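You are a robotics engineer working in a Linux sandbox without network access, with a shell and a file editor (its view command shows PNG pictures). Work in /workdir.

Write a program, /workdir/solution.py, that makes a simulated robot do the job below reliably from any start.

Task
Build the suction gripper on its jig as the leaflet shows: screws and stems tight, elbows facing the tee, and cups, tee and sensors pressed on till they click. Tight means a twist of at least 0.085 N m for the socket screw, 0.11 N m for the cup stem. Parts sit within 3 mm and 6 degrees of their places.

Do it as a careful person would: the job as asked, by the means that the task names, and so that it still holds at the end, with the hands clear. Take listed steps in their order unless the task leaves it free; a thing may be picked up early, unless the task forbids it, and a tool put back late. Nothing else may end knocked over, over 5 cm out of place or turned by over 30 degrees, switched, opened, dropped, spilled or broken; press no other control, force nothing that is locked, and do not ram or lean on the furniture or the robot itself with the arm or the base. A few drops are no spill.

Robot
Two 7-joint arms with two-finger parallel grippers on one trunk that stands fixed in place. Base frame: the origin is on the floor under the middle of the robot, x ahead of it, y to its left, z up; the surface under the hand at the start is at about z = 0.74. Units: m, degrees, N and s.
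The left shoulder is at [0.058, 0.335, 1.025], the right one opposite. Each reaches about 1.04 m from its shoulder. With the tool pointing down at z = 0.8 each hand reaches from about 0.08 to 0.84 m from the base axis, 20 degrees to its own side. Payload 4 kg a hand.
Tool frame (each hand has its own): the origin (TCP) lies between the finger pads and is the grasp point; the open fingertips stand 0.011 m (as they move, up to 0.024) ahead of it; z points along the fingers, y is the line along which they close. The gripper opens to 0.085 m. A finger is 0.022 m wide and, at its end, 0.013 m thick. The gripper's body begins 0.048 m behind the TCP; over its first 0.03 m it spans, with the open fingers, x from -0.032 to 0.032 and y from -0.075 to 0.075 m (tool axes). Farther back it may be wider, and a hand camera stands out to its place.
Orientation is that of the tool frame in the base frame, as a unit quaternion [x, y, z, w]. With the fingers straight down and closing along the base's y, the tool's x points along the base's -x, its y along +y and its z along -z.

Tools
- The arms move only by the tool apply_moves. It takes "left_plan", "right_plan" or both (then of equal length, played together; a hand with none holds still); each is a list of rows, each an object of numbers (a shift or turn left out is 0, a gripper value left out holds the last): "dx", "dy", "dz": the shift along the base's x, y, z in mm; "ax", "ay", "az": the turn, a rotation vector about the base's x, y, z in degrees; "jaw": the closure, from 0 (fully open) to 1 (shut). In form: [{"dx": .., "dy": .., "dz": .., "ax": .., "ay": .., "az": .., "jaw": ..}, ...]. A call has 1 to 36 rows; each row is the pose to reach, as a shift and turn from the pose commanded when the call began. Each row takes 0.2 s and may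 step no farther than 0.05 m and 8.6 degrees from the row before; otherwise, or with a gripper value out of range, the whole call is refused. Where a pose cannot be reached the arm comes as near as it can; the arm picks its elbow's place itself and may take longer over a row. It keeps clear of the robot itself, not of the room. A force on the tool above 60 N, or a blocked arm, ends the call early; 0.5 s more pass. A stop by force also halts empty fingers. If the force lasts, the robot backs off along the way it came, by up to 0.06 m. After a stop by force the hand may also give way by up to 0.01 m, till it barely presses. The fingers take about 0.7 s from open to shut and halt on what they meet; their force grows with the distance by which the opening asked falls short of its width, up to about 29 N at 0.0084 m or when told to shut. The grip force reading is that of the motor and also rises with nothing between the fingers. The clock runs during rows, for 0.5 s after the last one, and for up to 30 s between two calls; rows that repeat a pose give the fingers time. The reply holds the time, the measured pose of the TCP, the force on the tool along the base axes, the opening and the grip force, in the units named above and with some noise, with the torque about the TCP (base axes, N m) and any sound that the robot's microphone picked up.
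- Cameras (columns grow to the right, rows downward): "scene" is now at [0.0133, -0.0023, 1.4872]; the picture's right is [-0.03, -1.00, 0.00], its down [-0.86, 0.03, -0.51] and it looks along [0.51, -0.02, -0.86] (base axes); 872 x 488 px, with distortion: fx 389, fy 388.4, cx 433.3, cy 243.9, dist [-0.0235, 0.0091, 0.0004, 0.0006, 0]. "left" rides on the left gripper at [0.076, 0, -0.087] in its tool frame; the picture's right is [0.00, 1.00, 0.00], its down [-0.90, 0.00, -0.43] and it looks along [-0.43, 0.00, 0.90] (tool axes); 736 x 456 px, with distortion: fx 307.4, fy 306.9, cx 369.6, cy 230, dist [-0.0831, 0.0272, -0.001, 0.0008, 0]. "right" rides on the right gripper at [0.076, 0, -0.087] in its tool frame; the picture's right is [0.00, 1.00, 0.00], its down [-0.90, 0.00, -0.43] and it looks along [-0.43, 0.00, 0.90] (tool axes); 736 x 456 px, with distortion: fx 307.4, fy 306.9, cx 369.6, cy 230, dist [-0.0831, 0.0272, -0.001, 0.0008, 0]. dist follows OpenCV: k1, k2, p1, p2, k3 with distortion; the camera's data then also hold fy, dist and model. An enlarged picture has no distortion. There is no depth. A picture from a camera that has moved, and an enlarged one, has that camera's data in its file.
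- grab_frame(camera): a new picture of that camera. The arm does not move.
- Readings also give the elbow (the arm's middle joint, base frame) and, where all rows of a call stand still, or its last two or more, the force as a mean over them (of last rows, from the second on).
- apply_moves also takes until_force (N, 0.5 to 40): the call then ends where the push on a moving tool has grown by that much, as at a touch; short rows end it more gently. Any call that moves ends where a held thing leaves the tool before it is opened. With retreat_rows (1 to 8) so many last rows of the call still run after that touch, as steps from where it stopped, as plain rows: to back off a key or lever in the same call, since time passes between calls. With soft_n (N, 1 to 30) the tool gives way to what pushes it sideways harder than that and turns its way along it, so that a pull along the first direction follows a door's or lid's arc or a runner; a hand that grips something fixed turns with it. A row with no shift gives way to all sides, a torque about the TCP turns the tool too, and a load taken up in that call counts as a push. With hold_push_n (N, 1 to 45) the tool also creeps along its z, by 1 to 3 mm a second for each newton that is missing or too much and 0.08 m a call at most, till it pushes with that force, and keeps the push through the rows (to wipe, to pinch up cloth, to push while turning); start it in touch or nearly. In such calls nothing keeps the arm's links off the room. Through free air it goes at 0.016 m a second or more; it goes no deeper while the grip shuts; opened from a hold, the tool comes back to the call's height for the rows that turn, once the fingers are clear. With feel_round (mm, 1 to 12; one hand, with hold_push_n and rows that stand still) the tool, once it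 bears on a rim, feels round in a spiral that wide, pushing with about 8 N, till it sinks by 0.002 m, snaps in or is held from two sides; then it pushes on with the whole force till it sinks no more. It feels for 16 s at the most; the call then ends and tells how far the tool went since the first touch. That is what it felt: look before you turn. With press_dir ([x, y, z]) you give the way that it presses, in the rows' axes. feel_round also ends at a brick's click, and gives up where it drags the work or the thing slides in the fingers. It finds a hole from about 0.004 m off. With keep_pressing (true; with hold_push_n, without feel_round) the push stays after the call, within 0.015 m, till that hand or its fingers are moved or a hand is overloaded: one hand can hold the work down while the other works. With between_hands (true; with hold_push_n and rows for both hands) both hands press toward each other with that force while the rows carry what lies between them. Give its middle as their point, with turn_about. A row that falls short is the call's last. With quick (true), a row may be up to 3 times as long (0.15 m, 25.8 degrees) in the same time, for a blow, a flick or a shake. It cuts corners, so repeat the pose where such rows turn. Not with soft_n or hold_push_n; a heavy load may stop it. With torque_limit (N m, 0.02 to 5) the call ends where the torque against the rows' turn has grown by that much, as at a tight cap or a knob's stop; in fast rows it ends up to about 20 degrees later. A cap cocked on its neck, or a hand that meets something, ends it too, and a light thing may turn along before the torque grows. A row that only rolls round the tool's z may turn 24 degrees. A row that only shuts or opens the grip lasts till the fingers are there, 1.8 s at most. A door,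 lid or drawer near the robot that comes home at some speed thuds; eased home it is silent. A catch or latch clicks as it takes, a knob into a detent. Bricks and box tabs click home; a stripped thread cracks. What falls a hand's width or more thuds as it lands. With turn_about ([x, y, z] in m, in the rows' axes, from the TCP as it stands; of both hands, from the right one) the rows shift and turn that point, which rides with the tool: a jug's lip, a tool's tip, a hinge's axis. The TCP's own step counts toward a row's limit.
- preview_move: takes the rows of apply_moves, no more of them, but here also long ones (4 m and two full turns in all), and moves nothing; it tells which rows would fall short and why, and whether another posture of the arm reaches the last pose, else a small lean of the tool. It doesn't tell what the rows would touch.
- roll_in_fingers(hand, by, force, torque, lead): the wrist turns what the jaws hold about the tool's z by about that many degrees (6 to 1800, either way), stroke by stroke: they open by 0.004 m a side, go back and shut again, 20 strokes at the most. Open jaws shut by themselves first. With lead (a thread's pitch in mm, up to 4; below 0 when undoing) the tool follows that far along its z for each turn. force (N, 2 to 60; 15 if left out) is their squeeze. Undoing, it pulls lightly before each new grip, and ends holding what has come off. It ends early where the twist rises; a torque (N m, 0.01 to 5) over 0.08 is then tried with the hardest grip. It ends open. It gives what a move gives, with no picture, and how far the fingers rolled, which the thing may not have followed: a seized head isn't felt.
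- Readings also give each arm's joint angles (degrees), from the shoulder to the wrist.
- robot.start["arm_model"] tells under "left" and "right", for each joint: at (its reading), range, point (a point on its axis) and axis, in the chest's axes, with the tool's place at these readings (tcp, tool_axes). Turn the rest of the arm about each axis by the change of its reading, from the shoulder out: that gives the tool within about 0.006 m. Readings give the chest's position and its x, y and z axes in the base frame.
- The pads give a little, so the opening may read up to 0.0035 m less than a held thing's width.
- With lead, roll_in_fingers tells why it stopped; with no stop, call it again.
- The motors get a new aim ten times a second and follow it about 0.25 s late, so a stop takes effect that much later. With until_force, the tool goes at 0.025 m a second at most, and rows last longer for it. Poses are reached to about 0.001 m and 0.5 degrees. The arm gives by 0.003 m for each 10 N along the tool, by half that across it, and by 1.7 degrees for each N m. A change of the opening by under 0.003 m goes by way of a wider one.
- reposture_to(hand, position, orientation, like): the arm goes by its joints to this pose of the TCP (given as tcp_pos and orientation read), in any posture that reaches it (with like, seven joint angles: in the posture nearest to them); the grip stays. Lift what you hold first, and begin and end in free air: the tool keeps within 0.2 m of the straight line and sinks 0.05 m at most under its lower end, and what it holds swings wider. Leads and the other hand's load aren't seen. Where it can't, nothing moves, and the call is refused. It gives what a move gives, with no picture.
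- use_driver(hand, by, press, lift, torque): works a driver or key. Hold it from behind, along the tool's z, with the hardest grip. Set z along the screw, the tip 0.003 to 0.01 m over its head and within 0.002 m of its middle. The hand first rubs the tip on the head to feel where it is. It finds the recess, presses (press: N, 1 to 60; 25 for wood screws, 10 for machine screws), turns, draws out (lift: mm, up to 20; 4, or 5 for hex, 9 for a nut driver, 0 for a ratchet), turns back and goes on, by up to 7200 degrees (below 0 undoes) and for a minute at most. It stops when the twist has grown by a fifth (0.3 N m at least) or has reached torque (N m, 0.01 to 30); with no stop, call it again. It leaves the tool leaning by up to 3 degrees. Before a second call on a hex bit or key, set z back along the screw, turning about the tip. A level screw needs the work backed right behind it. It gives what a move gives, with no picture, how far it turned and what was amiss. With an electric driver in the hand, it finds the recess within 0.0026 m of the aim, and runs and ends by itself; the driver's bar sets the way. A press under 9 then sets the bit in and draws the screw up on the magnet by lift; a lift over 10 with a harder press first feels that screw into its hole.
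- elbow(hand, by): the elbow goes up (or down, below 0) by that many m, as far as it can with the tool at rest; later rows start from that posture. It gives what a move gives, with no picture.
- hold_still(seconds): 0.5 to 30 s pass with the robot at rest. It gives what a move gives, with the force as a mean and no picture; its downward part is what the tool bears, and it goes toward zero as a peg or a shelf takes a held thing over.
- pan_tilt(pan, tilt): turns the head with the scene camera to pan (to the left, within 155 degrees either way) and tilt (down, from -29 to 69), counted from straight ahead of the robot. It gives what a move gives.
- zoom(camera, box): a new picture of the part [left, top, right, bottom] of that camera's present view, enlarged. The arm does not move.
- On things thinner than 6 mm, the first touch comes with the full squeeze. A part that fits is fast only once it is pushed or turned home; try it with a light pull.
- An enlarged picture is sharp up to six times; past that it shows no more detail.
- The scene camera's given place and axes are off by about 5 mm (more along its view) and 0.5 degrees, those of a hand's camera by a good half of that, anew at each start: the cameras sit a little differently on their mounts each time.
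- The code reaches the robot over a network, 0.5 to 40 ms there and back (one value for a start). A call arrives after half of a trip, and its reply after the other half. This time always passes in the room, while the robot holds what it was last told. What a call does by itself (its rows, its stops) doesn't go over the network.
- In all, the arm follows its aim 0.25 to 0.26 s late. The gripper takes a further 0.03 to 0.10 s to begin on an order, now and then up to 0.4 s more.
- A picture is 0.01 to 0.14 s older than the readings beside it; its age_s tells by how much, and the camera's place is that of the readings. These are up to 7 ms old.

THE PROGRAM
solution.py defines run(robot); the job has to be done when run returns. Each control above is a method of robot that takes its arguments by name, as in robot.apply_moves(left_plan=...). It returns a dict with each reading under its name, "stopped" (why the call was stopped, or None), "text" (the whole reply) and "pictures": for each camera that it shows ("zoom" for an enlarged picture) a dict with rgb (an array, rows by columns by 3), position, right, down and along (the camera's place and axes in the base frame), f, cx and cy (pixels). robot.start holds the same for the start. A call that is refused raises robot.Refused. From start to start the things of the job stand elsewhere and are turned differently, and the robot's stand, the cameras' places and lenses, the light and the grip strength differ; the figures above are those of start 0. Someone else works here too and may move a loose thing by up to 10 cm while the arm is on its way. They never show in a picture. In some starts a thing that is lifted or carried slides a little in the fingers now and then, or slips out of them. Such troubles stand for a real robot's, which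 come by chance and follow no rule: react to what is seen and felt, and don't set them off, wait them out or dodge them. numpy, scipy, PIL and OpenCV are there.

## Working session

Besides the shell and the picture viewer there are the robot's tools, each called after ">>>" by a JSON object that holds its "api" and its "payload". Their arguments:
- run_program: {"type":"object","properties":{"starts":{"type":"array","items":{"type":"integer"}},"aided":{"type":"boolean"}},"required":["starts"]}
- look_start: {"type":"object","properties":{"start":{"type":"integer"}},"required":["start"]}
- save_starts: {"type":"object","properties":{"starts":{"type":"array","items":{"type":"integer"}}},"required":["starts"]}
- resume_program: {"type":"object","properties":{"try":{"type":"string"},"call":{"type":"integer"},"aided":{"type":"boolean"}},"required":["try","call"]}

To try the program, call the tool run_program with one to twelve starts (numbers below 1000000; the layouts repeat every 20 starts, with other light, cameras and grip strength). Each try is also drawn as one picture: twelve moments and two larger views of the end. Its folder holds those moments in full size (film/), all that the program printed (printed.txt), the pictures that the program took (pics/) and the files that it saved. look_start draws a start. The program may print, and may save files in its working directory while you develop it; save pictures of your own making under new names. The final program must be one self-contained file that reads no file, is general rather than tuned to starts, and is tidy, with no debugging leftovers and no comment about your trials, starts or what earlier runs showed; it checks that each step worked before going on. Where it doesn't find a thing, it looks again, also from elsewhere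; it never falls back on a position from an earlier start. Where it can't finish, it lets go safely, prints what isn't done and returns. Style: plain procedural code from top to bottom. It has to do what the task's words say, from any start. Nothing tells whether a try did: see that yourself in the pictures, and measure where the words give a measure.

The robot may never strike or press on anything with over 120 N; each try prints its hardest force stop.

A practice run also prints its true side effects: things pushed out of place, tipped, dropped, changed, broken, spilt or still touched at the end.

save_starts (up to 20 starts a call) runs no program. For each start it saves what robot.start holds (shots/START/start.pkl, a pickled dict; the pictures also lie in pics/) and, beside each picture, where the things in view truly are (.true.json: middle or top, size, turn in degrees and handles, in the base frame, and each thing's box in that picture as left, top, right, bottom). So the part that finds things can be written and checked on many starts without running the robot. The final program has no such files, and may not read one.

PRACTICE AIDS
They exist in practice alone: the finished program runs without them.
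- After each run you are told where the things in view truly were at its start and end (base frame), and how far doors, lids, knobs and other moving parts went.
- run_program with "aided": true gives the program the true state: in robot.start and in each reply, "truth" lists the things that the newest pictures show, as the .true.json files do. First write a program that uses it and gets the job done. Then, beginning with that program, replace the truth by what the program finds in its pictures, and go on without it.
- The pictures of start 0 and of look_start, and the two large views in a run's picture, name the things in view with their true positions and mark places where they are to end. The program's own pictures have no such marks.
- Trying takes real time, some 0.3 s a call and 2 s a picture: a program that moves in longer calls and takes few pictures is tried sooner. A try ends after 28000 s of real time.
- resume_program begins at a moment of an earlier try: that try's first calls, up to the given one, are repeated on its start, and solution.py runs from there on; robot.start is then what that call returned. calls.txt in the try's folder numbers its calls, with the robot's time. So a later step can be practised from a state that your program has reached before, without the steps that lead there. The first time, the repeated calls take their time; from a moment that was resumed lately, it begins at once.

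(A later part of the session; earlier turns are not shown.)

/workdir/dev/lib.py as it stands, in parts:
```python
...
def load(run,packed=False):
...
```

>>> {"api": "run_program", "payload": {"starts": [136,137,138,139,140,141,142,143]}}

```text
start 136: the program ran to its end; ended at 1121 s after 561 calls; force stops 0; side effects: none; picture: runs/041_start136/film.png
truly, at the start (base frame, m): head block middle [0.675, -0.355, 0.76], turned 162.0 degrees; cross bar middle [0.647, -0.072, 0.76], turned -83.0 degrees; dowel pin middle [0.467, 0.174, 0.757], turned -116.0 degrees; banjo elbow middle [0.45, -0.181, 0.746], turned 0.0 degrees; brass spacer middle [0.381, -0.228, 0.745], turned -162.0 degrees; dowel pin middle [0.517, 0.15, 0.757], turned -116.0 degrees; banjo elbow middle [0.499, -0.266, 0.746], turned -132.0 degrees; brass spacer middle [0.437, -0.249, 0.745], turned -132.0 degrees; socket screw middle [0.515, 0.271, 0.755], turned -116.0 degrees; socket screw middle [0.491, 0.222, 0.755], turned -116.0 degrees; cup stem middle [0.564, 0.247, 0.772], turned -116.0 degrees; cup stem middle [0.54, 0.198, 0.772], turned -116.0 degrees; suction cup middle [0.679, -0.285, 0.749], turned -40.0 degrees; suction cup middle [0.574, -0.134, 0.749], turned -17.0 degrees; plate sensor middle [0.613, 0.223, 0.773], turned -116.0 degrees; plate sensor middle [0.59, 0.174, 0.773], turned -116.0 degrees
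truly, at the end (base frame, m): head block middle [0.46, -0.05, 0.802], turned -92.0 degrees; cross bar middle [0.46, -0.05, 0.826], turned -89.0 degrees; dowel pin middle [0.474, -0.05, 0.822], turned -127.0 degrees; banjo elbow middle [0.46, -0.098, 0.849], turned 91.0 degrees; brass spacer middle [0.46, -0.105, 0.86], turned -118.0 degrees; dowel pin middle [0.446, -0.05, 0.822], turned -46.0 degrees; banjo elbow middle [0.459, -0.002, 0.849], turned -89.0 degrees; brass spacer middle [0.459, 0.005, 0.86], turned -69.0 degrees; socket screw middle [0.46, -0.032, 0.826], turned -11.0 degrees; socket screw middle [0.459, -0.068, 0.826], turned -33.0 degrees; cup stem middle [0.459, 0.005, 0.848], turned -149.0 degrees; cup stem middle [0.46, -0.105, 0.848], turned -132.0 degrees; suction cup middle [0.46, -0.105, 0.874], turned 50.0 degrees; suction cup middle [0.459, 0.005, 0.874], turned 61.0 degrees; plate sensor middle [0.459, 0.037, 0.85], turned 180.0 degrees; plate sensor middle [0.461, -0.137, 0.849], turned 179.0 degrees
The gripper is built.

start 137: the program ran to its end; ended at 1315 s after 622 calls; force stops 0; side effects: none; picture: runs/041_start137/film.png
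truly, at the start (base frame, m): head block middle [0.55, -0.161, 0.76], turned 38.0 degrees; cross bar middle [0.537, 0.064, 0.76], turned -73.0 degrees; dowel pin middle [0.268, 0.174, 0.757], turned -95.0 degrees; banjo elbow middle [0.452, -0.131, 0.746], turned 139.0 degrees; brass spacer middle [0.276, -0.132, 0.745], turned -124.0 degrees; dowel pin middle [0.323, 0.169, 0.757], turned -95.0 degrees; banjo elbow middle [0.32, -0.252, 0.746], turned -31.0 degrees; brass spacer middle [0.392, -0.126, 0.745], turned -60.0 degrees; socket screw middle [0.278, 0.281, 0.755], turned -95.0 degrees; socket screw middle [0.273, 0.227, 0.755], turned -95.0 degrees; cup stem middle [0.333, 0.276, 0.772], turned -95.0 degrees; cup stem middle [0.328, 0.222, 0.772], turned -95.0 degrees; suction cup middle [0.435, -0.244, 0.749], turned -162.0 degrees; suction cup middle [0.451, -0.077, 0.749], turned 66.0 degrees; plate sensor middle [0.388, 0.271, 0.773], turned -95.0 degrees; plate sensor middle [0.383, 0.217, 0.773], turned -95.0 degrees
truly, at the end (base frame, m): head block middle [0.36, 0.0, 0.802], turned 88.0 degrees; cross bar middle [0.36, 0.0, 0.826], turned -90.0 degrees; banjo elbow middle [0.359, 0.048, 0.849], turned -90.0 degrees; brass spacer middle [0.36, -0.055, 0.86], turned -125.0 degrees; dowel pin middle [0.346, 0.0, 0.822], turned -127.0 degrees; banjo elbow middle [0.36, -0.049, 0.849], turned 91.0 degrees; brass spacer middle [0.359, 0.055, 0.86], turned -14.0 degrees; socket screw middle [0.361, 0.018, 0.826], turned 47.0 degrees; socket screw middle [0.359, -0.018, 0.826], turned 51.0 degrees; cup stem middle [0.359, 0.055, 0.848], turned -90.0 degrees; cup stem middle [0.36, -0.055, 0.848], turned 28.0 degrees; suction cup middle [0.359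, 0.055, 0.874], turned -98.0 degrees; suction cup middle [0.36, -0.055, 0.874], turned 141.0 degrees; plate sensor middle [0.359, 0.087, 0.85], turned 2.0 degrees; plate sensor middle [0.36, -0.087, 0.849], turned 151.0 degrees; tube tee middle [0.36, 0.0, 0.842], turned 90.0 degrees
The gripper is built.

start 138: the program ran to its end; ended at 1108 s after 566 calls; force stops 0; side effects: none; picture: runs/041_start138/film.png
truly, at the start (base frame, m): head block middle [0.289, -0.111, 0.76], turned -49.0 degrees; cross bar middle [0.522, 0.054, 0.76], turned -90.0 degrees; dowel pin middle [0.35, 0.273, 0.757], turned -67.0 degrees; banjo elbow middle [0.57, -0.155, 0.746], turned -133.0 degrees; brass spacer middle [0.257, 0.053, 0.745], turned 164.0 degrees; dowel pin middle [0.4, 0.295, 0.757], turned -67.0 degrees; banjo elbow middle [0.376, -0.046, 0.746], turned -157.0 degrees; brass spacer middle [0.244, -0.027, 0.745], turned -136.0 degrees; socket screw middle [0.307, 0.372, 0.755], turned -67.0 degrees; socket screw middle [0.328, 0.323, 0.755], turned -67.0 degrees; cup stem middle [0.358, 0.394, 0.772], turned -67.0 degrees; cup stem middle [0.379, 0.344, 0.772], turned -67.0 degrees; suction cup middle [0.4, -0.1, 0.749], turned -125.0 degrees; suction cup middle [0.477, -0.077, 0.749], turned -126.0 degrees; plate sensor middle [0.408, 0.416, 0.773], turned -67.0 degrees; plate sensor middle [0.43, 0.366, 0.773], turned -67.0 degrees
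truly, at the end (base frame, m): head block middle [0.36, 0.1, 0.802], turned -90.0 degrees; cross bar middle [0.36, 0.1, 0.826], turned -90.0 degrees; dowel pin middle [0.374, 0.1, 0.822], turned -15.0 degrees; banjo elbow middle [0.361, 0.148, 0.849], turned -91.0 degrees; brass spacer middle [0.359, 0.045, 0.86], turned -135.0 degrees; dowel pin middle [0.346, 0.1, 0.822], turned -27.0 degrees; banjo elbow middle [0.36, 0.051, 0.849], turned 88.0 degrees; brass spacer middle [0.361, 0.154, 0.86], turned -127.0 degrees; socket screw middle [0.36, 0.118, 0.826], turned 64.0 degrees; socket screw middle [0.36, 0.082, 0.826], turned 77.0 degrees; cup stem middle [0.361, 0.155, 0.848], turned -85.0 degrees; cup stem middle [0.36, 0.045, 0.848], turned -87.0 degrees; suction cup middle [0.36, 0.045, 0.874], turned -82.0 degrees; suction cup middle [0.361, 0.155, 0.874], turned -66.0 degrees; plate sensor middle [0.361, 0.187, 0.849], turned -179.0 degrees; plate sensor middle [0.36, 0.012, 0.85], turned -31.0 degrees
The gripper is built.

start 139: the program ran to its end; ended at 1051 s after 559 calls; force stops 0; side effects: none; picture: runs/041_start139/film.png
truly, at the start (base frame, m): head block middle [0.328, -0.169, 0.76], turned -101.0 degrees; cross bar middle [0.53, -0.013, 0.76], turned -95.0 degrees; dowel pin middle [0.338, 0.15, 0.757], turned -80.0 degrees; banjo elbow middle [0.462, 0.066, 0.746], turned -98.0 degrees; brass spacer middle [0.436, -0.145, 0.745], turned -150.0 degrees; dowel pin middle [0.392, 0.159, 0.757], turned -80.0 degrees; banjo elbow middle [0.513, -0.232, 0.746], turned -41.0 degrees; brass spacer middle [0.391, -0.271, 0.745], turned -114.0 degrees; socket screw middle [0.319, 0.256, 0.755], turned -80.0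 degrees; socket screw middle [0.328, 0.203, 0.755], turned -80.0 degrees; cup stem middle [0.373, 0.265, 0.772], turned -80.0 degrees; cup stem middle [0.383, 0.212, 0.772], turned -80.0 degrees; suction cup middle [0.493, -0.159, 0.749], turned 77.0 degrees; suction cup middle [0.233, -0.133, 0.749], turned -162.0 degrees; plate sensor middle [0.428, 0.275, 0.773], turned -80.0 degrees; plate sensor middle [0.437, 0.221, 0.773], turned -80.0 degrees
truly, at the end (base frame, m): head block middle [0.36, 0.0, 0.802], turned -92.0 degrees; cross bar middle [0.36, 0.0, 0.826], turned -90.0 degrees; dowel pin middle [0.374, 0.0, 0.822], turned -64.0 degrees; banjo elbow middle [0.36, 0.049, 0.849], turned -90.0 degrees; brass spacer middle [0.359, -0.055, 0.86], turned -62.0 degrees; dowel pin middle [0.346, 0.0, 0.822], turned -101.0 degrees; banjo elbow middle [0.359, -0.048, 0.849], turned 89.0 degrees; brass spacer middle [0.36, 0.055, 0.86], turned -71.0 degrees; socket screw middle [0.36, 0.018, 0.826], turned 78.0 degrees; socket screw middle [0.359, -0.018, 0.826], turned 81.0 degrees; cup stem middle [0.36, 0.055, 0.848], turned -90.0 degrees; cup stem middle [0.359, -0.055, 0.848], turned -90.0 degrees; suction cup middle [0.36, 0.055, 0.874], turned 137.0 degrees; suction cup middle [0.359, -0.055, 0.874], turned -162.0 degrees; plate sensor middle [0.36, 0.087, 0.85], turned 179.0 degrees; plate sensor middle [0.359, -0.087, 0.85], turned 151.0 degrees
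The gripper is built.

start 140: the program ran to its end; ended at 1084 s after 578 calls; force stops 0; side effects: none; picture: runs/041_start140/film.png
truly, at the start (base frame, m): head block middle [0.432, -0.237, 0.76], turned -149.0 degrees; cross bar middle [0.561, 0.036, 0.76], turned -108.0 degrees; dowel pin middle [0.408, 0.215, 0.757], turned -93.0 degrees; banjo elbow middle [0.314, 0.04, 0.746], turned 118.0 degrees; brass spacer middle [0.313, -0.008, 0.745], turned -120.0 degrees; dowel pin middle [0.463, 0.211, 0.757], turned -93.0 degrees; banjo elbow middle [0.601, -0.137, 0.746], turned -100.0 degrees; brass spacer middle [0.642, 0.105, 0.745], turned 146.0 degrees; socket screw middle [0.414, 0.322, 0.755], turned -93.0 degrees; socket screw middle [0.411, 0.269, 0.755], turned -93.0 degrees; cup stem middle [0.469, 0.319, 0.772], turned -93.0 degrees; cup stem middle [0.466, 0.265, 0.772], turned -93.0 degrees; suction cup middle [0.538, -0.176, 0.749], turned -25.0 degrees; suction cup middle [0.344, -0.277, 0.749], turned 108.0 degrees; plate sensor middle [0.524, 0.316, 0.773], turned -93.0 degrees; plate sensor middle [0.521, 0.262, 0.773], turned -93.0 degrees
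truly, at the end (base frame, m): head block middle [0.41, 0.05, 0.802], turned -90.0 degrees; cross bar middle [0.41, 0.05, 0.826], turned -90.0 degrees; dowel pin middle [0.424, 0.05, 0.822], turned -65.0 degrees; banjo elbow middle [0.41, 0.098, 0.849], turned -91.0 degrees; brass spacer middle [0.41, 0.105, 0.86], turned -63.0 degrees; dowel pin middle [0.396, 0.05, 0.822], turned -25.0 degrees; banjo elbow middle [0.409, 0.002, 0.849], turned 90.0 degrees; brass spacer middle [0.409, -0.005, 0.86], turned 88.0 degrees; socket screw middle [0.41, 0.068, 0.826], turned 7.0 degrees; socket screw middle [0.41, 0.032, 0.826], turned 69.0 degrees; cup stem middle [0.41, 0.105, 0.848], turned -120.0 degrees; cup stem middle [0.409, -0.005, 0.848], turned -120.0 degrees; suction cup middle [0.41, 0.105, 0.874], turned 49.0 degrees; suction cup middle [0.409, -0.005, 0.874], turned 153.0 degrees; plate sensor middle [0.41, 0.137, 0.85], turned -179.0 degrees; plate sensor middle [0.409, -0.037, 0.85], turned 180.0 degrees
The gripper is built.

start 141: the program ran to its end; ended at 1015 s after 504 calls; force stops 0; side effects: none; picture: runs/041_start141/film.png
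truly, at the start (base frame, m): head block middle [0.364, -0.306, 0.76], turned 177.0 degrees; cross bar middle [0.62, -0.1, 0.76], turned -90.0 degrees; dowel pin middle [0.425, 0.075, 0.757], turned -86.0 degrees; banjo elbow middle [0.56, -0.138, 0.746], turned -68.0 degrees; brass spacer middle [0.557, -0.042, 0.745], turned -124.0 degrees; dowel pin middle [0.48, 0.078, 0.757], turned -86.0 degrees; banjo elbow middle [0.578, -0.251, 0.746], turned 71.0 degrees; brass spacer middle [0.578, -0.395, 0.745], turned 128.0 degrees; socket screw middle [0.418, 0.182, 0.755], turned -86.0 degrees; socket screw middle [0.421, 0.128, 0.755], turned -86.0 degrees; cup stem middle [0.473, 0.186, 0.772], turned -86.0 degrees; cup stem middle [0.476, 0.132, 0.772], turned -86.0 degrees; suction cup middle [0.467, -0.377, 0.749], turned 115.0 degrees; suction cup middle [0.547, -0.343, 0.749], turned 2.0 degrees; plate sensor middle [0.528, 0.189, 0.773], turned -86.0 degrees; plate sensor middle [0.531, 0.135, 0.773], turned -86.0 degrees
truly, at the end (base frame, m): head block middle [0.46, -0.1, 0.802], turned -90.0 degrees; cross bar middle [0.46, -0.1, 0.826], turned -90.0 degrees; dowel pin middle [0.474, -0.1, 0.822], turned -71.0 degrees; banjo elbow middle [0.46, -0.052, 0.849], turned -91.0 degrees; brass spacer middle [0.46, -0.155, 0.86], turned 160.0 degrees; dowel pin middle [0.446, -0.1, 0.822], turned -20.0 degrees; banjo elbow middle [0.46, -0.148, 0.849], turned 90.0 degrees; brass spacer middle [0.46, -0.045, 0.86], turned -142.0 degrees; socket screw middle [0.46, -0.082, 0.826], turned 61.0 degrees; socket screw middle [0.46, -0.118, 0.826], turned 63.0 degrees; cup stem middle [0.46, -0.045, 0.848], turned -101.0 degrees; cup stem middle [0.46, -0.155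, 0.848], turned -89.0 degrees; suction cup middle [0.46, -0.045, 0.874], turned -168.0 degrees; suction cup middle [0.46, -0.155, 0.874], turned 91.0 degrees; plate sensor middle [0.46, -0.014, 0.85], turned -179.0 degrees; plate sensor middle [0.46, -0.188, 0.85], turned -44.0 degrees
The gripper is built.

start 142: the program ran to its end; ended at 1013 s after 488 calls; force stops 0; side effects: none; picture: runs/041_start142/film.png
truly, at the start (base frame, m): head block middle [0.348, -0.359, 0.76], turned 84.0 degrees; cross bar middle [0.545, -0.048, 0.76], turned -82.0 degrees; banjo elbow middle [0.379, -0.145, 0.746], turned -121.0 degrees; brass spacer middle [0.519, -0.246, 0.745], turned 171.0 degrees; dowel pin middle [0.364, 0.207, 0.757], turned -103.0 degrees; banjo elbow middle [0.489, -0.365, 0.746], turned -58.0 degrees; brass spacer middle [0.288, -0.119, 0.745], turned -4.0 degrees; cup stem middle [0.388, 0.312, 0.772], turned -103.0 degrees; cup stem middle [0.376, 0.26, 0.772], turned -103.0 degrees; suction cup middle [0.616, -0.017, 0.749], turned -74.0 degrees; suction cup middle [0.29, -0.024, 0.749], turned 104.0 degrees; plate sensor middle [0.442, 0.3, 0.773], turned -103.0 degrees; plate sensor middle [0.43, 0.247, 0.773], turned -103.0 degrees; tube tee middle [0.473, 0.196, 0.765], turned -103.0 degrees; t-handle hex key middle [0.501, 0.291, 0.803], turned -103.0 degrees; parts rack middle [0.402, 0.254, 0.765], turned -103.0 degrees
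truly, at the end (base frame, m): head block middle [0.41, 0.0, 0.802], turned 89.0 degrees; cross bar middle [0.409, 0.0, 0.826], turned -91.0 degrees; banjo elbow middle [0.409, -0.048, 0.849], turned 89.0 degrees; brass spacer middle [0.41, 0.055, 0.86], turned -114.0 degrees; dowel pin middle [0.396, 0.0, 0.822], turned -26.0 degrees; banjo elbow middle [0.41, 0.048, 0.849], turned -90.0 degrees; brass spacer middle [0.409, -0.055, 0.86], turned 11.0 degrees; socket screw middle [0.41, 0.018, 0.826], turned 2.0 degrees; socket screw middle [0.41, -0.018, 0.826], turned 62.0 degrees; cup stem middle [0.41, 0.055, 0.848], turned -117.0 degrees; cup stem middle [0.409, -0.055, 0.848], turned -106.0 degrees; suction cup middle [0.41, 0.055, 0.874], turned -105.0 degrees; suction cup middle [0.409, -0.055, 0.874], turned 118.0 degrees; plate sensor middle [0.41, 0.087, 0.85], turned -3.0 degrees; plate sensor middle [0.409, -0.087, 0.849], turned 15.0 degrees; tube tee middle [0.409, 0.0, 0.842], turned 89.0 degrees
The gripper is built.

start 143: the program ran to its end; ended at 1255 s after 622 calls; force stops 1, the hardest at 60 N; side effects: none; picture: runs/041_start143/film.png
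truly, at the start (base frame, m): head block middle [0.581, -0.169, 0.76], turned 168.0 degrees; cross bar middle [0.679, 0.038, 0.76], turned -89.0 degrees; dowel pin middle [0.486, 0.244, 0.757], turned -92.0 degrees; banjo elbow middle [0.504, -0.138, 0.746], turned 118.0 degrees; brass spacer middle [0.679, -0.184, 0.745], turned -97.0 degrees; dowel pin middle [0.541, 0.242, 0.757], turned -92.0 degrees; banjo elbow middle [0.407, 0.075, 0.746], turned 126.0 degrees; brass spacer middle [0.689, -0.105, 0.745], turned -137.0 degrees; socket screw middle [0.49, 0.352, 0.755], turned -92.0 degrees; socket screw middle [0.488, 0.298, 0.755], turned -92.0 degrees; cup stem middle [0.545, 0.35, 0.772], turned -92.0 degrees; cup stem middle [0.543, 0.296, 0.772], turned -92.0 degrees; suction cup middle [0.454, -0.294, 0.749], turned -42.0 degrees; suction cup middle [0.595, 0.006, 0.749], turned -178.0 degrees; plate sensor middle [0.6, 0.348, 0.773], turned -92.0 degrees; plate sensor middle [0.598, 0.294, 0.773], turned -92.0 degrees
truly, at the end (base frame, m): head block middle [0.51, 0.05, 0.802], turned -92.0 degrees; cross bar middle [0.51, 0.05, 0.826], turned -90.0 degrees; dowel pin middle [0.524, 0.05, 0.822], turned -102.0 degrees; banjo elbow middle [0.51, 0.002, 0.849], turned 89.0 degrees; brass spacer middle [0.51, 0.105, 0.86], turned -29.0 degrees; dowel pin middle [0.496, 0.05, 0.822], turned 33.0 degrees; banjo elbow middle [0.509, 0.099, 0.849], turned -90.0 degrees; brass spacer middle [0.51, -0.005, 0.86], turned 162.0 degrees; socket screw middle [0.511, 0.068, 0.826], turned 15.0 degrees; socket screw middle [0.509, 0.032, 0.826], turned 20.0 degrees; cup stem middle [0.51, 0.105, 0.848], turned -119.0 degrees; cup stem middle [0.51, -0.005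, 0.848], turned -118.0 degrees; suction cup middle [0.51, -0.005, 0.874], turned 18.0 degrees; suction cup middle [0.51, 0.105, 0.874], turned -88.0 degrees; plate sensor middle [0.509, 0.137, 0.849], turned -179.0 degrees; plate sensor middle [0.51, -0.037, 0.849], turned 16.0 degrees
The gripper is built.
```

```bash
cd /workdir; cat > /tmp/m3.py <<'EOF'
import sys,glob,cv2,json,numpy as np
ims=[]
for d in sorted(glob.glob('/workdir/runs/041_start*')):
    f=sorted(glob.glob(d+'/pics/*_zoom.png'),key=lambda p:int(p.split('/')[-1].split('_')[0]))[-1]
    im=cv2.imread(f)[120:400,130:606]; im=cv2.resize(im,(520,306),interpolation=cv2.INTER_CUBIC); cv2.putText(im,d[-3:],(5,20),0,0.7,(0,255,255),2); ims.append(im)
ims.append(ims[0]*0)
cv2.imwrite('/workdir/v.png',np.vstack([np.hstack(ims[i:i+3]) for i in range(0,len(ims),3)]))
for d in sorted(glob.glob('/workdir/runs/04[01]_start*')):
    T={int(l.split()[0]):float(l.split()[1]) for l in open(d+'/calls.txt') if l.split()[0].isdigit()}
    sc=[]
    for f in sorted(glob.glob(d+'/pics/*_zoom.json'),key=lambda p:int(p.split('/')[-1].split('_')[0])):
        n=int(f.split('/')[-1].split('_')[0])
        if json.load(open(f))['position'][2]>1.4 and T[n]>45:
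            if not sc or n-sc[-1][-1]>1: sc.append([n])
            else: sc[-1].append(n)
    print(d[-3:],[(g[0],len(g),int(T[g[0]])) for g in sc])
EOF
python3 /tmp/m3.py; grep -v "apply_moves$\|zoom$\|reposture_to$" runs/041_start143/calls.txt | head; cat runs/041_start143/printed.txt | cut -c1-200 | head -5; grep -n "def rounds_of_leads" -A22 src/e_survey.py
```

```text
124 []
125 []
126 []
127 []
128 []
129 []
130 []
131 []
132 []
133 []
134 []
135 []
136 []
137 []
138 []
139 []
140 []
141 []
142 []
143 []
1 1.1 s hold_still
The gripper is built.
326:def rounds_of_leads(kind, last):
327-    """Places at which a part that has gone may be, in rounds: near where it was last, from the head, and all over."""
328-    yield spots_from_hand(kind, last, [1], 0.05)
329-    pictures = overview()
330-    yield spots(kind, pictures, work_area(3), 0.02, STATE["overview"])
331-    yield spots_from_hand(kind, THINGS["jig"][:3, 3], [3], 0.04)
332-    yield spots(kind, pictures, work_area(3), 0.02)
333-    yield spots_from_hand(kind, last, [1, 4], 0.015)
334-    for point in sorted(work_area(200) + (90, 60, 0), key=lambda point: norm(point - last)):
335-        yield spots_from_hand(kind, point, [1], 0.04)
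336-
337-
338-def search(name, failures, until):
339-    """Looks for a part that is not where it was, and notes its pose. Tells whether it was found by that time.
340-
341-    Each failure to grip it at a place makes that place less likely. A loose part that was thought to be
342-    in the same place must have been pushed off, and is forgotten.
343-    """
344-    kind, visited, best = kind_of(name), [], (0.0, None)
345-    for count, leads in enumerate(rounds_of_leads(kind, LAST_SEEN.get(name, THINGS["jig"][:3, 3]))):
346-        for point in leads:
347-            if clock() > until:
348-                return False
```

View /workdir/v.png

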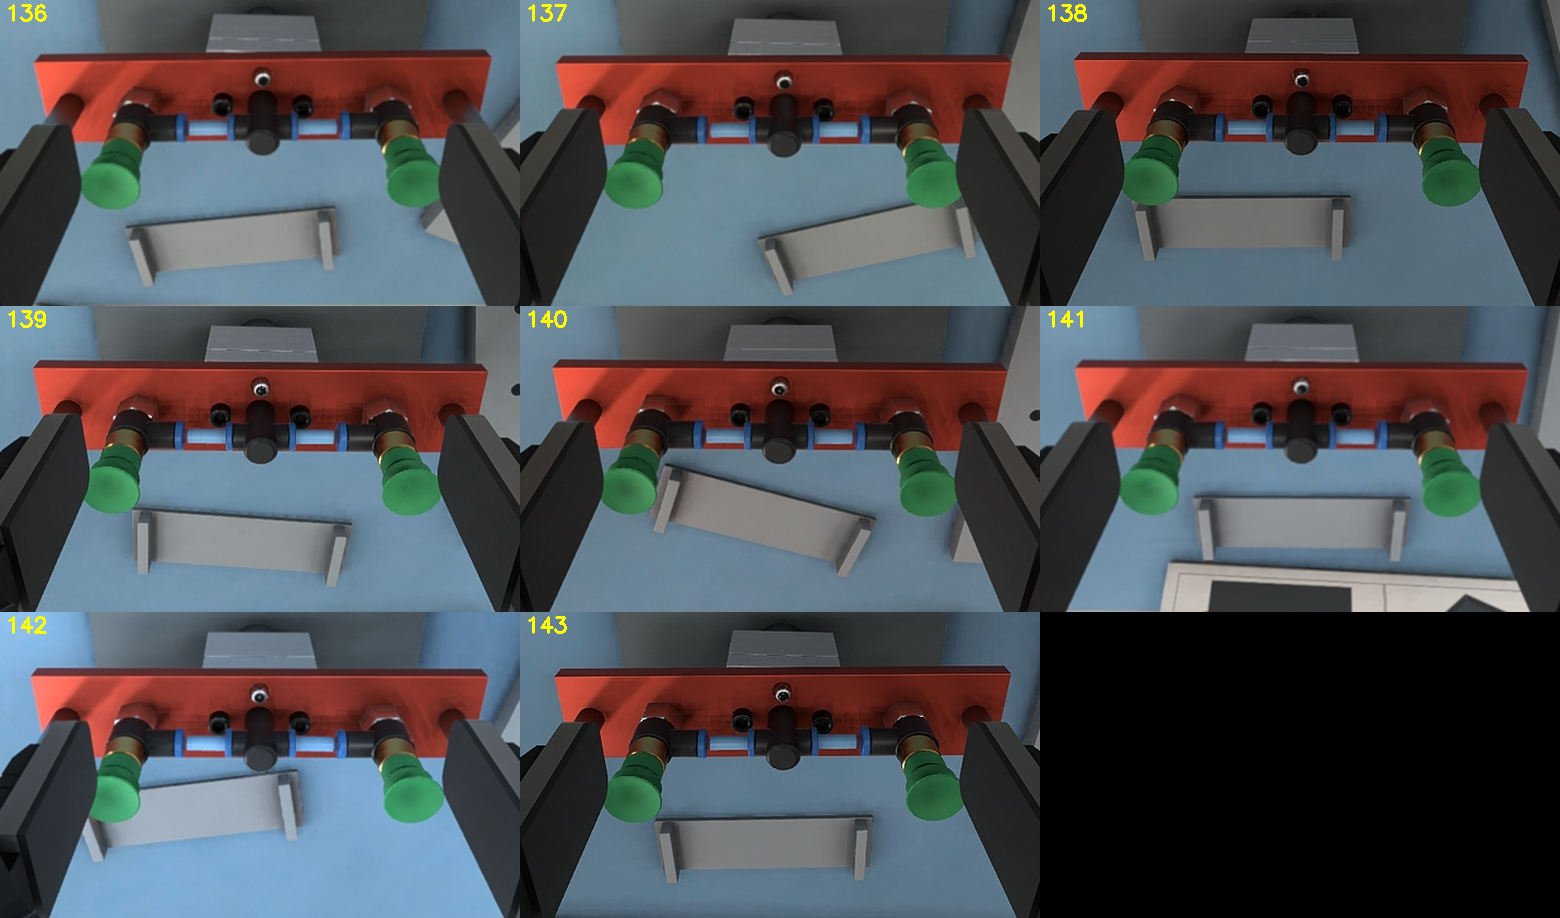

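```bash
cd /workdir; grep -n "def spots_from_hand" -A16 src/e_survey.py; cat > /tmp/m4.py <<'EOF'
import sys,glob,cv2,json,numpy as np
tiles=[]
for d in sorted(glob.glob('/workdir/runs/04[01]_start*')):
    T={int(l.split()[0]):float(l.split()[1]) for l in open(d+'/calls.txt') if l.split()[0].isdigit()}
    F=sorted(glob.glob(d+'/pics/*_zoom.json'),key=lambda p:int(p.split('/')[-1].split('_')[0]))
    J=[json.load(open(f)) for f in F]; N=[int(f.split('/')[-1].split('_')[0]) for f in F]
    print(d[-3:],len(F),[(n,int(T[n]),int(j['f']),int(j['position'][2]*1000)) for n,j in zip(N,J) if j['f']<400 and T[n]>40])
EOF
python3 /tmp/m4.py
```

```text
319:def spots_from_hand(kind, point, sides, least):
320-    for hand, goal in itertools.islice(viewpoints(np.array([*point[:2], TABLE + 150])), *sides):
321-        travel(hand, goal, WIDE)
322-        point = np.array([*point[:2], TABLE + 20])
323-        yield from spots(kind, [photo(hand, point, 300)], point + grid(150, 3), least)
324-
325-
326-def rounds_of_leads(kind, last):
327-    """Places at which a part that has gone may be, in rounds: near where it was last, from the head, and all over."""
328-    yield spots_from_hand(kind, last, [1], 0.05)
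329-    pictures = overview()
330-    yield spots(kind, pictures, work_area(3), 0.02, STATE["overview"])
331-    yield spots_from_hand(kind, THINGS["jig"][:3, 3], [3], 0.04)
332-    yield spots(kind, pictures, work_area(3), 0.02)
333-    yield spots_from_hand(kind, last, [1, 4], 0.015)
334-    for point in sorted(work_area(200) + (90, 60, 0), key=lambda point: norm(point - last)):
335-        yield spots_from_hand(kind, point, [1], 0.04)
124 78 [(27, 64, 396, 1023), (43, 89, 323, 941), (49, 107, 325, 943), (55, 113, 332, 947), (132, 248, 354, 901), (147, 282, 374, 1026), (151, 285, 373, 1026), (157, 317, 310, 900), (176, 361, 377, 1026), (180, 367, 378, 1025), (186, 385, 358, 885), (192, 395, 288, 953), (198, 426, 311, 965)]
125 82 [(27, 58, 392, 1022), (42, 80, 313, 941), (48, 87, 320, 947), (191, 386, 369, 901), (198, 418, 295, 951), (203, 445, 315, 962)]
126 62 [(28, 64, 395, 1022), (44, 100, 320, 942), (50, 106, 332, 949), (97, 180, 350, 901), (104, 200, 288, 952), (109, 205, 305, 966)]
127 77 [(28, 65, 397, 1022), (44, 99, 322, 941), (50, 105, 330, 946), (97, 180, 353, 899), (104, 199, 288, 952), (109, 205, 309, 968)]
128 61 [(28, 70, 396, 1021), (45, 106, 319, 940), (51, 113, 329, 945), (102, 189, 355, 909), (109, 209, 288, 961), (115, 215, 311, 976)]
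129 64 [(27, 68, 389, 1022), (44, 110, 323, 938), (50, 117, 331, 945), (96, 188, 343, 901), (103, 201, 288, 954), (109, 215, 300, 966)]
130 63 [(27, 64, 393, 1023), (43, 97, 323, 941), (49, 108, 335, 946), (95, 176, 349, 901), (102, 187, 288, 952), (108, 202, 301, 965)]
131 62 [(43, 99, 320, 940), (49, 110, 328, 944), (95, 181, 362, 902), (102, 192, 288, 952), (108, 208, 313, 967)]
132 65 [(27, 65, 399, 1022), (43, 89, 318, 941), (49, 95, 325, 945), (98, 179, 359, 900), (105, 199, 288, 953), (110, 204, 309, 967)]
133 64 [(28, 76, 393, 1023), (45, 113, 317, 940), (51, 119, 328, 946), (97, 189, 350, 902), (104, 209, 288, 953), (110, 215, 300, 966)]
134 61 [(27, 62, 396, 1020), (43, 95, 314, 941), (49, 107, 324, 947), (95, 178, 352, 898), (102, 190, 288, 953), (108, 206, 302, 965)]
135 64 [(44, 103, 312, 939), (51, 115, 320, 945), (111, 211, 367, 903), (117, 230, 294, 952), (123, 237, 315, 966)]
136 74 [(28, 68, 390, 1023), (45, 106, 319, 942), (51, 113, 333, 948), (110, 224, 353, 900), (117, 236, 288, 953), (123, 251, 288, 951), (128, 256, 307, 966)]
137 77 [(43, 93, 304, 941), (49, 104, 312, 944), (95, 181, 359, 900), (102, 191, 288, 954), (108, 207, 310, 966)]
138 70 [(27, 64, 392, 1021), (43, 99, 315, 941), (49, 110, 330, 948), (95, 178, 341, 899), (102, 187, 288, 958), (109, 201, 288, 952), (115, 212, 288, 953), (120, 226, 306, 966)]
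139 59 [(44, 100, 331, 940), (50, 106, 341, 946), (97, 178, 367, 903), (104, 198, 290, 951), (109, 204, 319, 967)]
140 72 [(28, 66, 399, 1023), (72, 148, 312, 941), (78, 159, 320, 947), (123, 228, 357, 900), (129, 243, 288, 955), (135, 257, 313, 966)]
141 60 [(28, 82, 389, 1021), (45, 118, 321, 942), (51, 124, 330, 947), (102, 201, 342, 900), (109, 221, 288, 952), (115, 227, 300, 969)]
142 67 [(44, 107, 311, 940), (50, 114, 318, 943), (95, 186, 368, 900), (102, 198, 296, 954), (108, 213, 316, 963)]
143 87 [(27, 66, 397, 1021), (43, 96, 315, 941), (49, 108, 323, 946), (101, 191, 354, 901), (108, 216, 288, 954), (114, 221, 304, 966)]
```

```bash
cd /workdir; cat > /tmp/m4.py <<'EOF'
import sys,glob,cv2,json,numpy as np
tiles=[]
for d in sorted(glob.glob('/workdir/runs/04[01]_start*')):
    T={int(l.split()[0]):float(l.split()[1]) for l in open(d+'/calls.txt') if l.split()[0].isdigit()}
    F=sorted(glob.glob(d+'/pics/*_zoom.json'),key=lambda p:int(p.split('/')[-1].split('_')[0]))
    J=[json.load(open(f)) for f in F]; N=[int(f.split('/')[-1].split('_')[0]) for f in F]
    S=[i for i,(n,j) in enumerate(zip(N,J)) if 1.085<j['position'][2]<1.4 and T[n]>40 and j['f']<700]
    print(d[-3:],len(F),[(N[i],int(T[N[i]]),int(J[i]['f']),int(J[i]['position'][2]*1000)) for i in S])
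    for i in S:
        row=[]
        for k in (i-1,i+1):
            im=cv2.resize(cv2.imread(F[k][:-4]+'png'),(260,161),interpolation=cv2.INTER_AREA); cv2.putText(im,'%s #%d'%(d[-3:],N[k]),(3,14),0,0.5,(0,255,255),1); row.append(im)
        tiles.append(np.hstack(row))
while len(tiles)%3: tiles.append(tiles[0]*0)
cv2.imwrite('/workdir/v2.png',np.vstack([np.hstack(tiles[i:i+3]) for i in range(0,len(tiles),3)]))
EOF
python3 /tmp/m4.py
```

```text
124 78 []
125 82 []
126 62 []
127 77 []
128 61 []
129 64 []
130 63 []
131 62 []
132 65 []
133 64 []
134 61 []
135 64 []
136 74 []
137 77 []
138 70 []
139 59 []
140 72 []
141 60 []
142 67 []
143 87 []Traceback (most recent call last):
  File "/tmp/m4.py", line 15, in <module>
    cv2.imwrite('/workdir/v2.png',np.vstack([np.hstack(tiles[i:i+3]) for i in range(0,len(tiles),3)]))
                                  ~~~~~~~~~^^^^^^^^^^^^^^^^^^^^^^^^^^^^^^^^^^^^^^^^^^^^^^^^^^^^^^^^^^
    return _nx.concatenate(arrs, 0, dtype=dtype, casting=casting)
           ~~~~~~~~~~~~~~~^^^^^^^^^^^^^^^^^^^^^^^^^^^^^^^^^^^^^^^
ValueError: need at least one array to concatenate
```

View /workdir/v2.png

```text
The path /workdir/v2.png does not exist. Please provide a valid path.
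```

```bash
cd /workdir; for f in runs/039_start103/pics/{32[5-9],33[0-9],35[1-9]}_zoom.json; do [ -f $f ] && echo $f $(cut -c1-220 $f); done; grep -n "def viewpoints" -A16 src/*.py
```

```text
runs/039_start103/pics/336_zoom.json {"position": [0.5058, 0.151, 0.965], "right": [0.999, 0.0449, -0.0015], "down": [0.0413, -0.9018, 0.4302], "along": [0.0179, -0.4298, -0.9027], "f": 501.1, "cx": 364.2, "cy": 164.0, "age_s": 0.035}
runs/039_start103/pics/353_zoom.json {"position": [0.514, 0.15, 0.9635], "right": [0.9993, -0.0371, 0.0004], "down": [-0.0336, -0.9009, 0.4329], "along": [-0.0157, -0.4326, -0.9014], "f": 497.8, "cx": 368.7, "cy": 166.9, "age_s": 0.022}
src/e_survey.py:238:def viewpoints(point):
src/e_survey.py-239-    """Pairs of a hand and a pose from which its camera sees the place, from one side after another."""
src/e_survey.py-240-    near = "left" if point[1] > THINGS["jig"][1, 3] - 60 else "right"
src/e_survey.py-241-    for hand, yaw in itertools.product((near, OTHER[near]), (0, 90, 180, 45, 135, -90, -135)):
src/e_survey.py-242-        goal = downward(*point[:2], TRAVEL - 25, yaw * SIDE[hand]) @ pose(x=55)
src/e_survey.py-243-        eye = carried(goal, MOUNTS[hand][:3, 3])
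src/e_survey.py-244-        if (posture(hand, goal) is not None and clearance(gripper(WIDE), goal) > 10
src/e_survey.py-245-                and in_sight(point + [(0, 0, 0), (0, 0, 10)], eye, others(point, 150)["planes"]).any()):
src/e_survey.py-246-            yield hand, goal
src/e_survey.py-247-
src/e_survey.py-248-
src/e_survey.py-249-def agreement(pictures, kind, frame, share, screen):
src/e_survey.py-250-    """How well the pictures bear out the part at this pose."""
src/e_survey.py-251-    corners = carried(frame, SHAPES[kind]["corners"])
src/e_survey.py-252-    weights = [(in_sight(corners, picture["camera"][:3, 3], screen["planes"])
src/e_survey.py-253-                & within(picture, project(picture, corners))).mean() + 0.01 for picture in pictures]
src/e_survey.py-254-    scores = [best_match(picture, SHAPES[kind], [frame], grid(1.5, 0.75), 1, screen)[1] for picture in pictures]
```

```bash
cd /workdir; python3 - <<'EOF'
import pickle,glob,collections
R=collections.defaultdict(list)
for f in glob.glob('runs/03[89]_start*/pics.pkl')+glob.glob('runs/031_start*/pics.pkl'):
    with open(f,'rb') as h:
        while True:
            try: q=pickle.load(h)
            except Exception: break
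            if q['source']!='scene': R[q['tag']].append((q['f'],q['raw'][2,3]))
import numpy as np
for k,v in R.items():
    v=np.array(v); print(k,len(v),'f',np.percentile(v[:,0],[0,10,50,90,100]).round(),'z',np.percentile(v[:,1],[0,10,50,90,100]).round())
EOF
```

```text
calibrate 144 f [1027. 1027. 1030. 1031. 1031.] z [1065. 1066. 1067. 1067. 1068.]
measure_fixture 72 f [385. 391. 398. 407. 408.] z [1019. 1021. 1022. 1023. 1025.]
look 377 f [ 288.  465.  830. 1013. 1058.] z [847. 887. 905. 922. 994.]
view_of 860 f [288. 318. 501. 558. 783.] z [ 938.  949.  964.  995. 1030.]
spots_from_hand 68 f [410. 415. 423. 427. 433.] z [1024. 1026. 1027. 1028. 1029.]
examine 307 f [ 378. 1109. 1729. 1763. 1773.] z [1024. 1026. 1027. 1028. 1030.]
```

```bash
cd /workdir; sed -i "s/1.085<j\['position'\]\[2\]<1.4 and T\[n\]>40 and j\['f'\]<700/1.02<j['position'][2]<1.035 and T[n]>40 and 409<j['f']<440/" /tmp/m4.py; python3 /tmp/m4.py
```

```text
Traceback (most recent call last):
  File "/tmp/m4.py", line 7, in <module>
    S=[i for i,(n,j) in enumerate(zip(N,J)) if 1.02<j['position'][2]<1.035 and T[n]>40 and 409<j['f']<440]
                                                                               ~^^^
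KeyError: 722
```

View /workdir/v2.png

```text
The path /workdir/v2.png does not exist. Please provide a valid path.
```

```bash
cd /workdir; sed -i "s/ and T\[n\]>40 and 409/ and n>34 and 409/; s/int(T\[N\[i\]\]),//" /tmp/m4.py; python3 /tmp/m4.py
```

```text
124 78 [(99, 419, 1025), (142, 419, 1026), (172, 424, 1027), (608, 425, 1027)]
125 82 [(93, 416, 1027), (126, 431, 1027), (275, 416, 1027), (298, 416, 1027)]
126 62 []
127 77 [(418, 422, 1027), (449, 421, 1026), (476, 422, 1027), (503, 423, 1026)]
128 61 []
129 64 [(457, 427, 1026)]
130 63 [(477, 425, 1026)]
131 62 []
132 65 [(536, 420, 1027)]
133 64 []
134 61 []
135 64 []
136 74 [(394, 422, 1028)]
137 77 [(288, 425, 1027), (316, 425, 1026), (465, 410, 1026), (524, 409, 1026)]
138 70 [(405, 421, 1027)]
139 59 []
140 72 [(48, 415, 1027), (436, 423, 1026), (492, 424, 1027)]
141 60 []
142 67 [(342, 417, 1026), (361, 417, 1025)]
143 87 [(131, 421, 1027), (213, 421, 1025), (408, 416, 1026), (466, 417, 1027), (492, 417, 1026), (518, 418, 1025)]
```

View /workdir/v2.png

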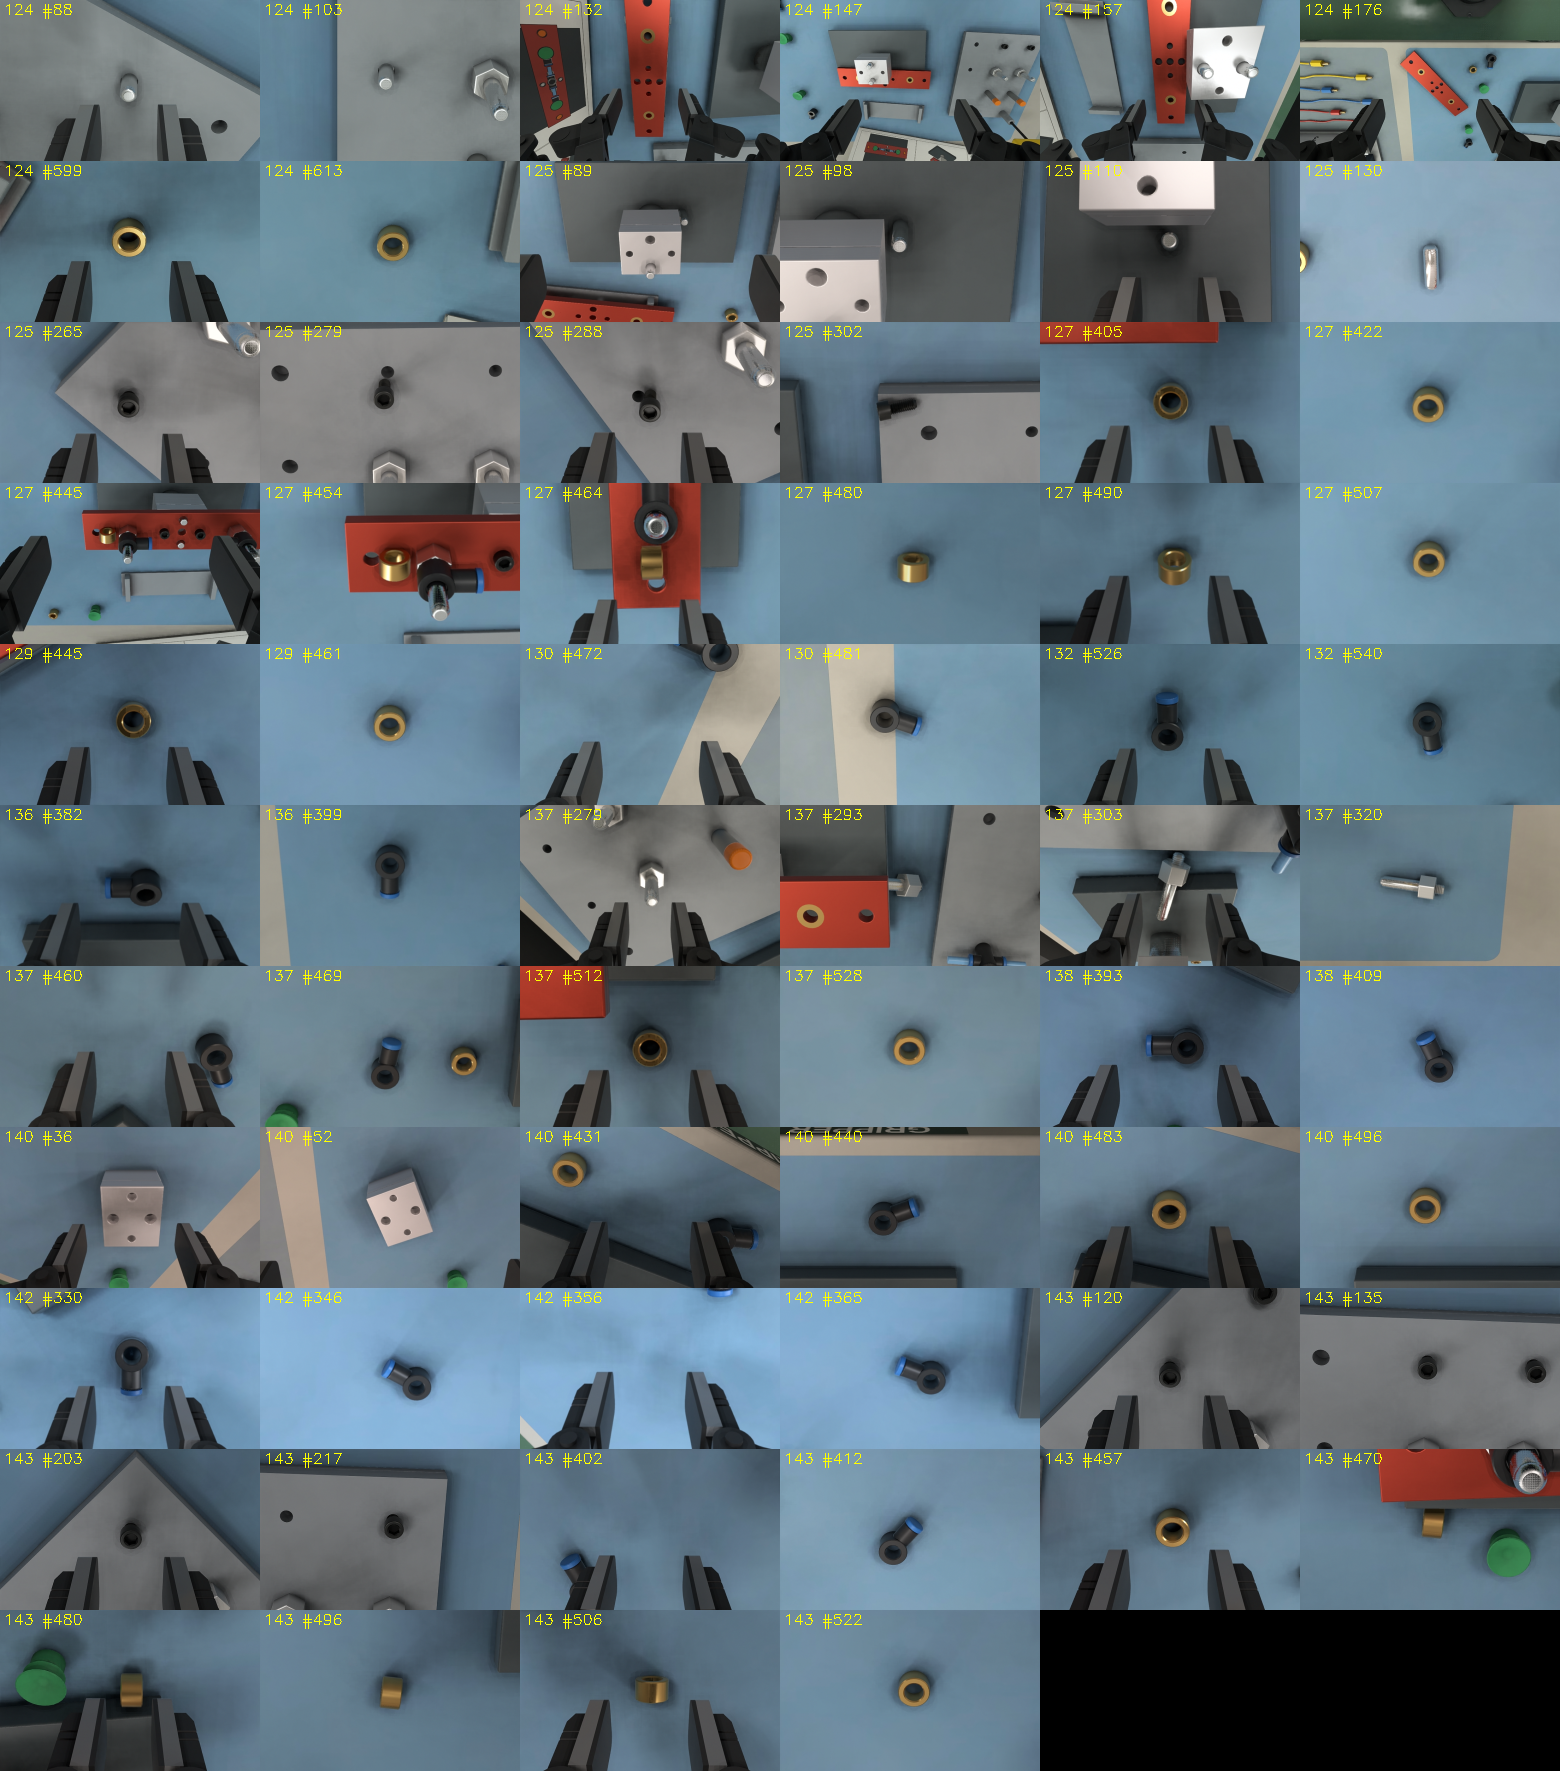

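```bash
cd /workdir; md5sum solution.py runs/040_start124/solution.py runs/041_start143/solution.py; grep -nE "open\(|pickle|truth|TODO|debug|imwrite|start [0-9]|run 0[0-9]" solution.py; grep -n "print(" solution.py; grep -n "^import\|^from" solution.py; wc -l solution.py
```

```text
24db7c2db7fe4fab94be1f3d74d03143  solution.py
24db7c2db7fe4fab94be1f3d74d03143  runs/040_start124/solution.py
24db7c2db7fe4fab94be1f3d74d03143  runs/041_start143/solution.py
2095:    print("Not done: " + "; ".join(undone) if undone else "The gripper is built.")
6:import collections
7:import functools
8:import itertools
10:import cv2
11:import numpy as np
12:from scipy import ndimage
13:from scipy.spatial.transform import Rotation
2095 solution.py
```

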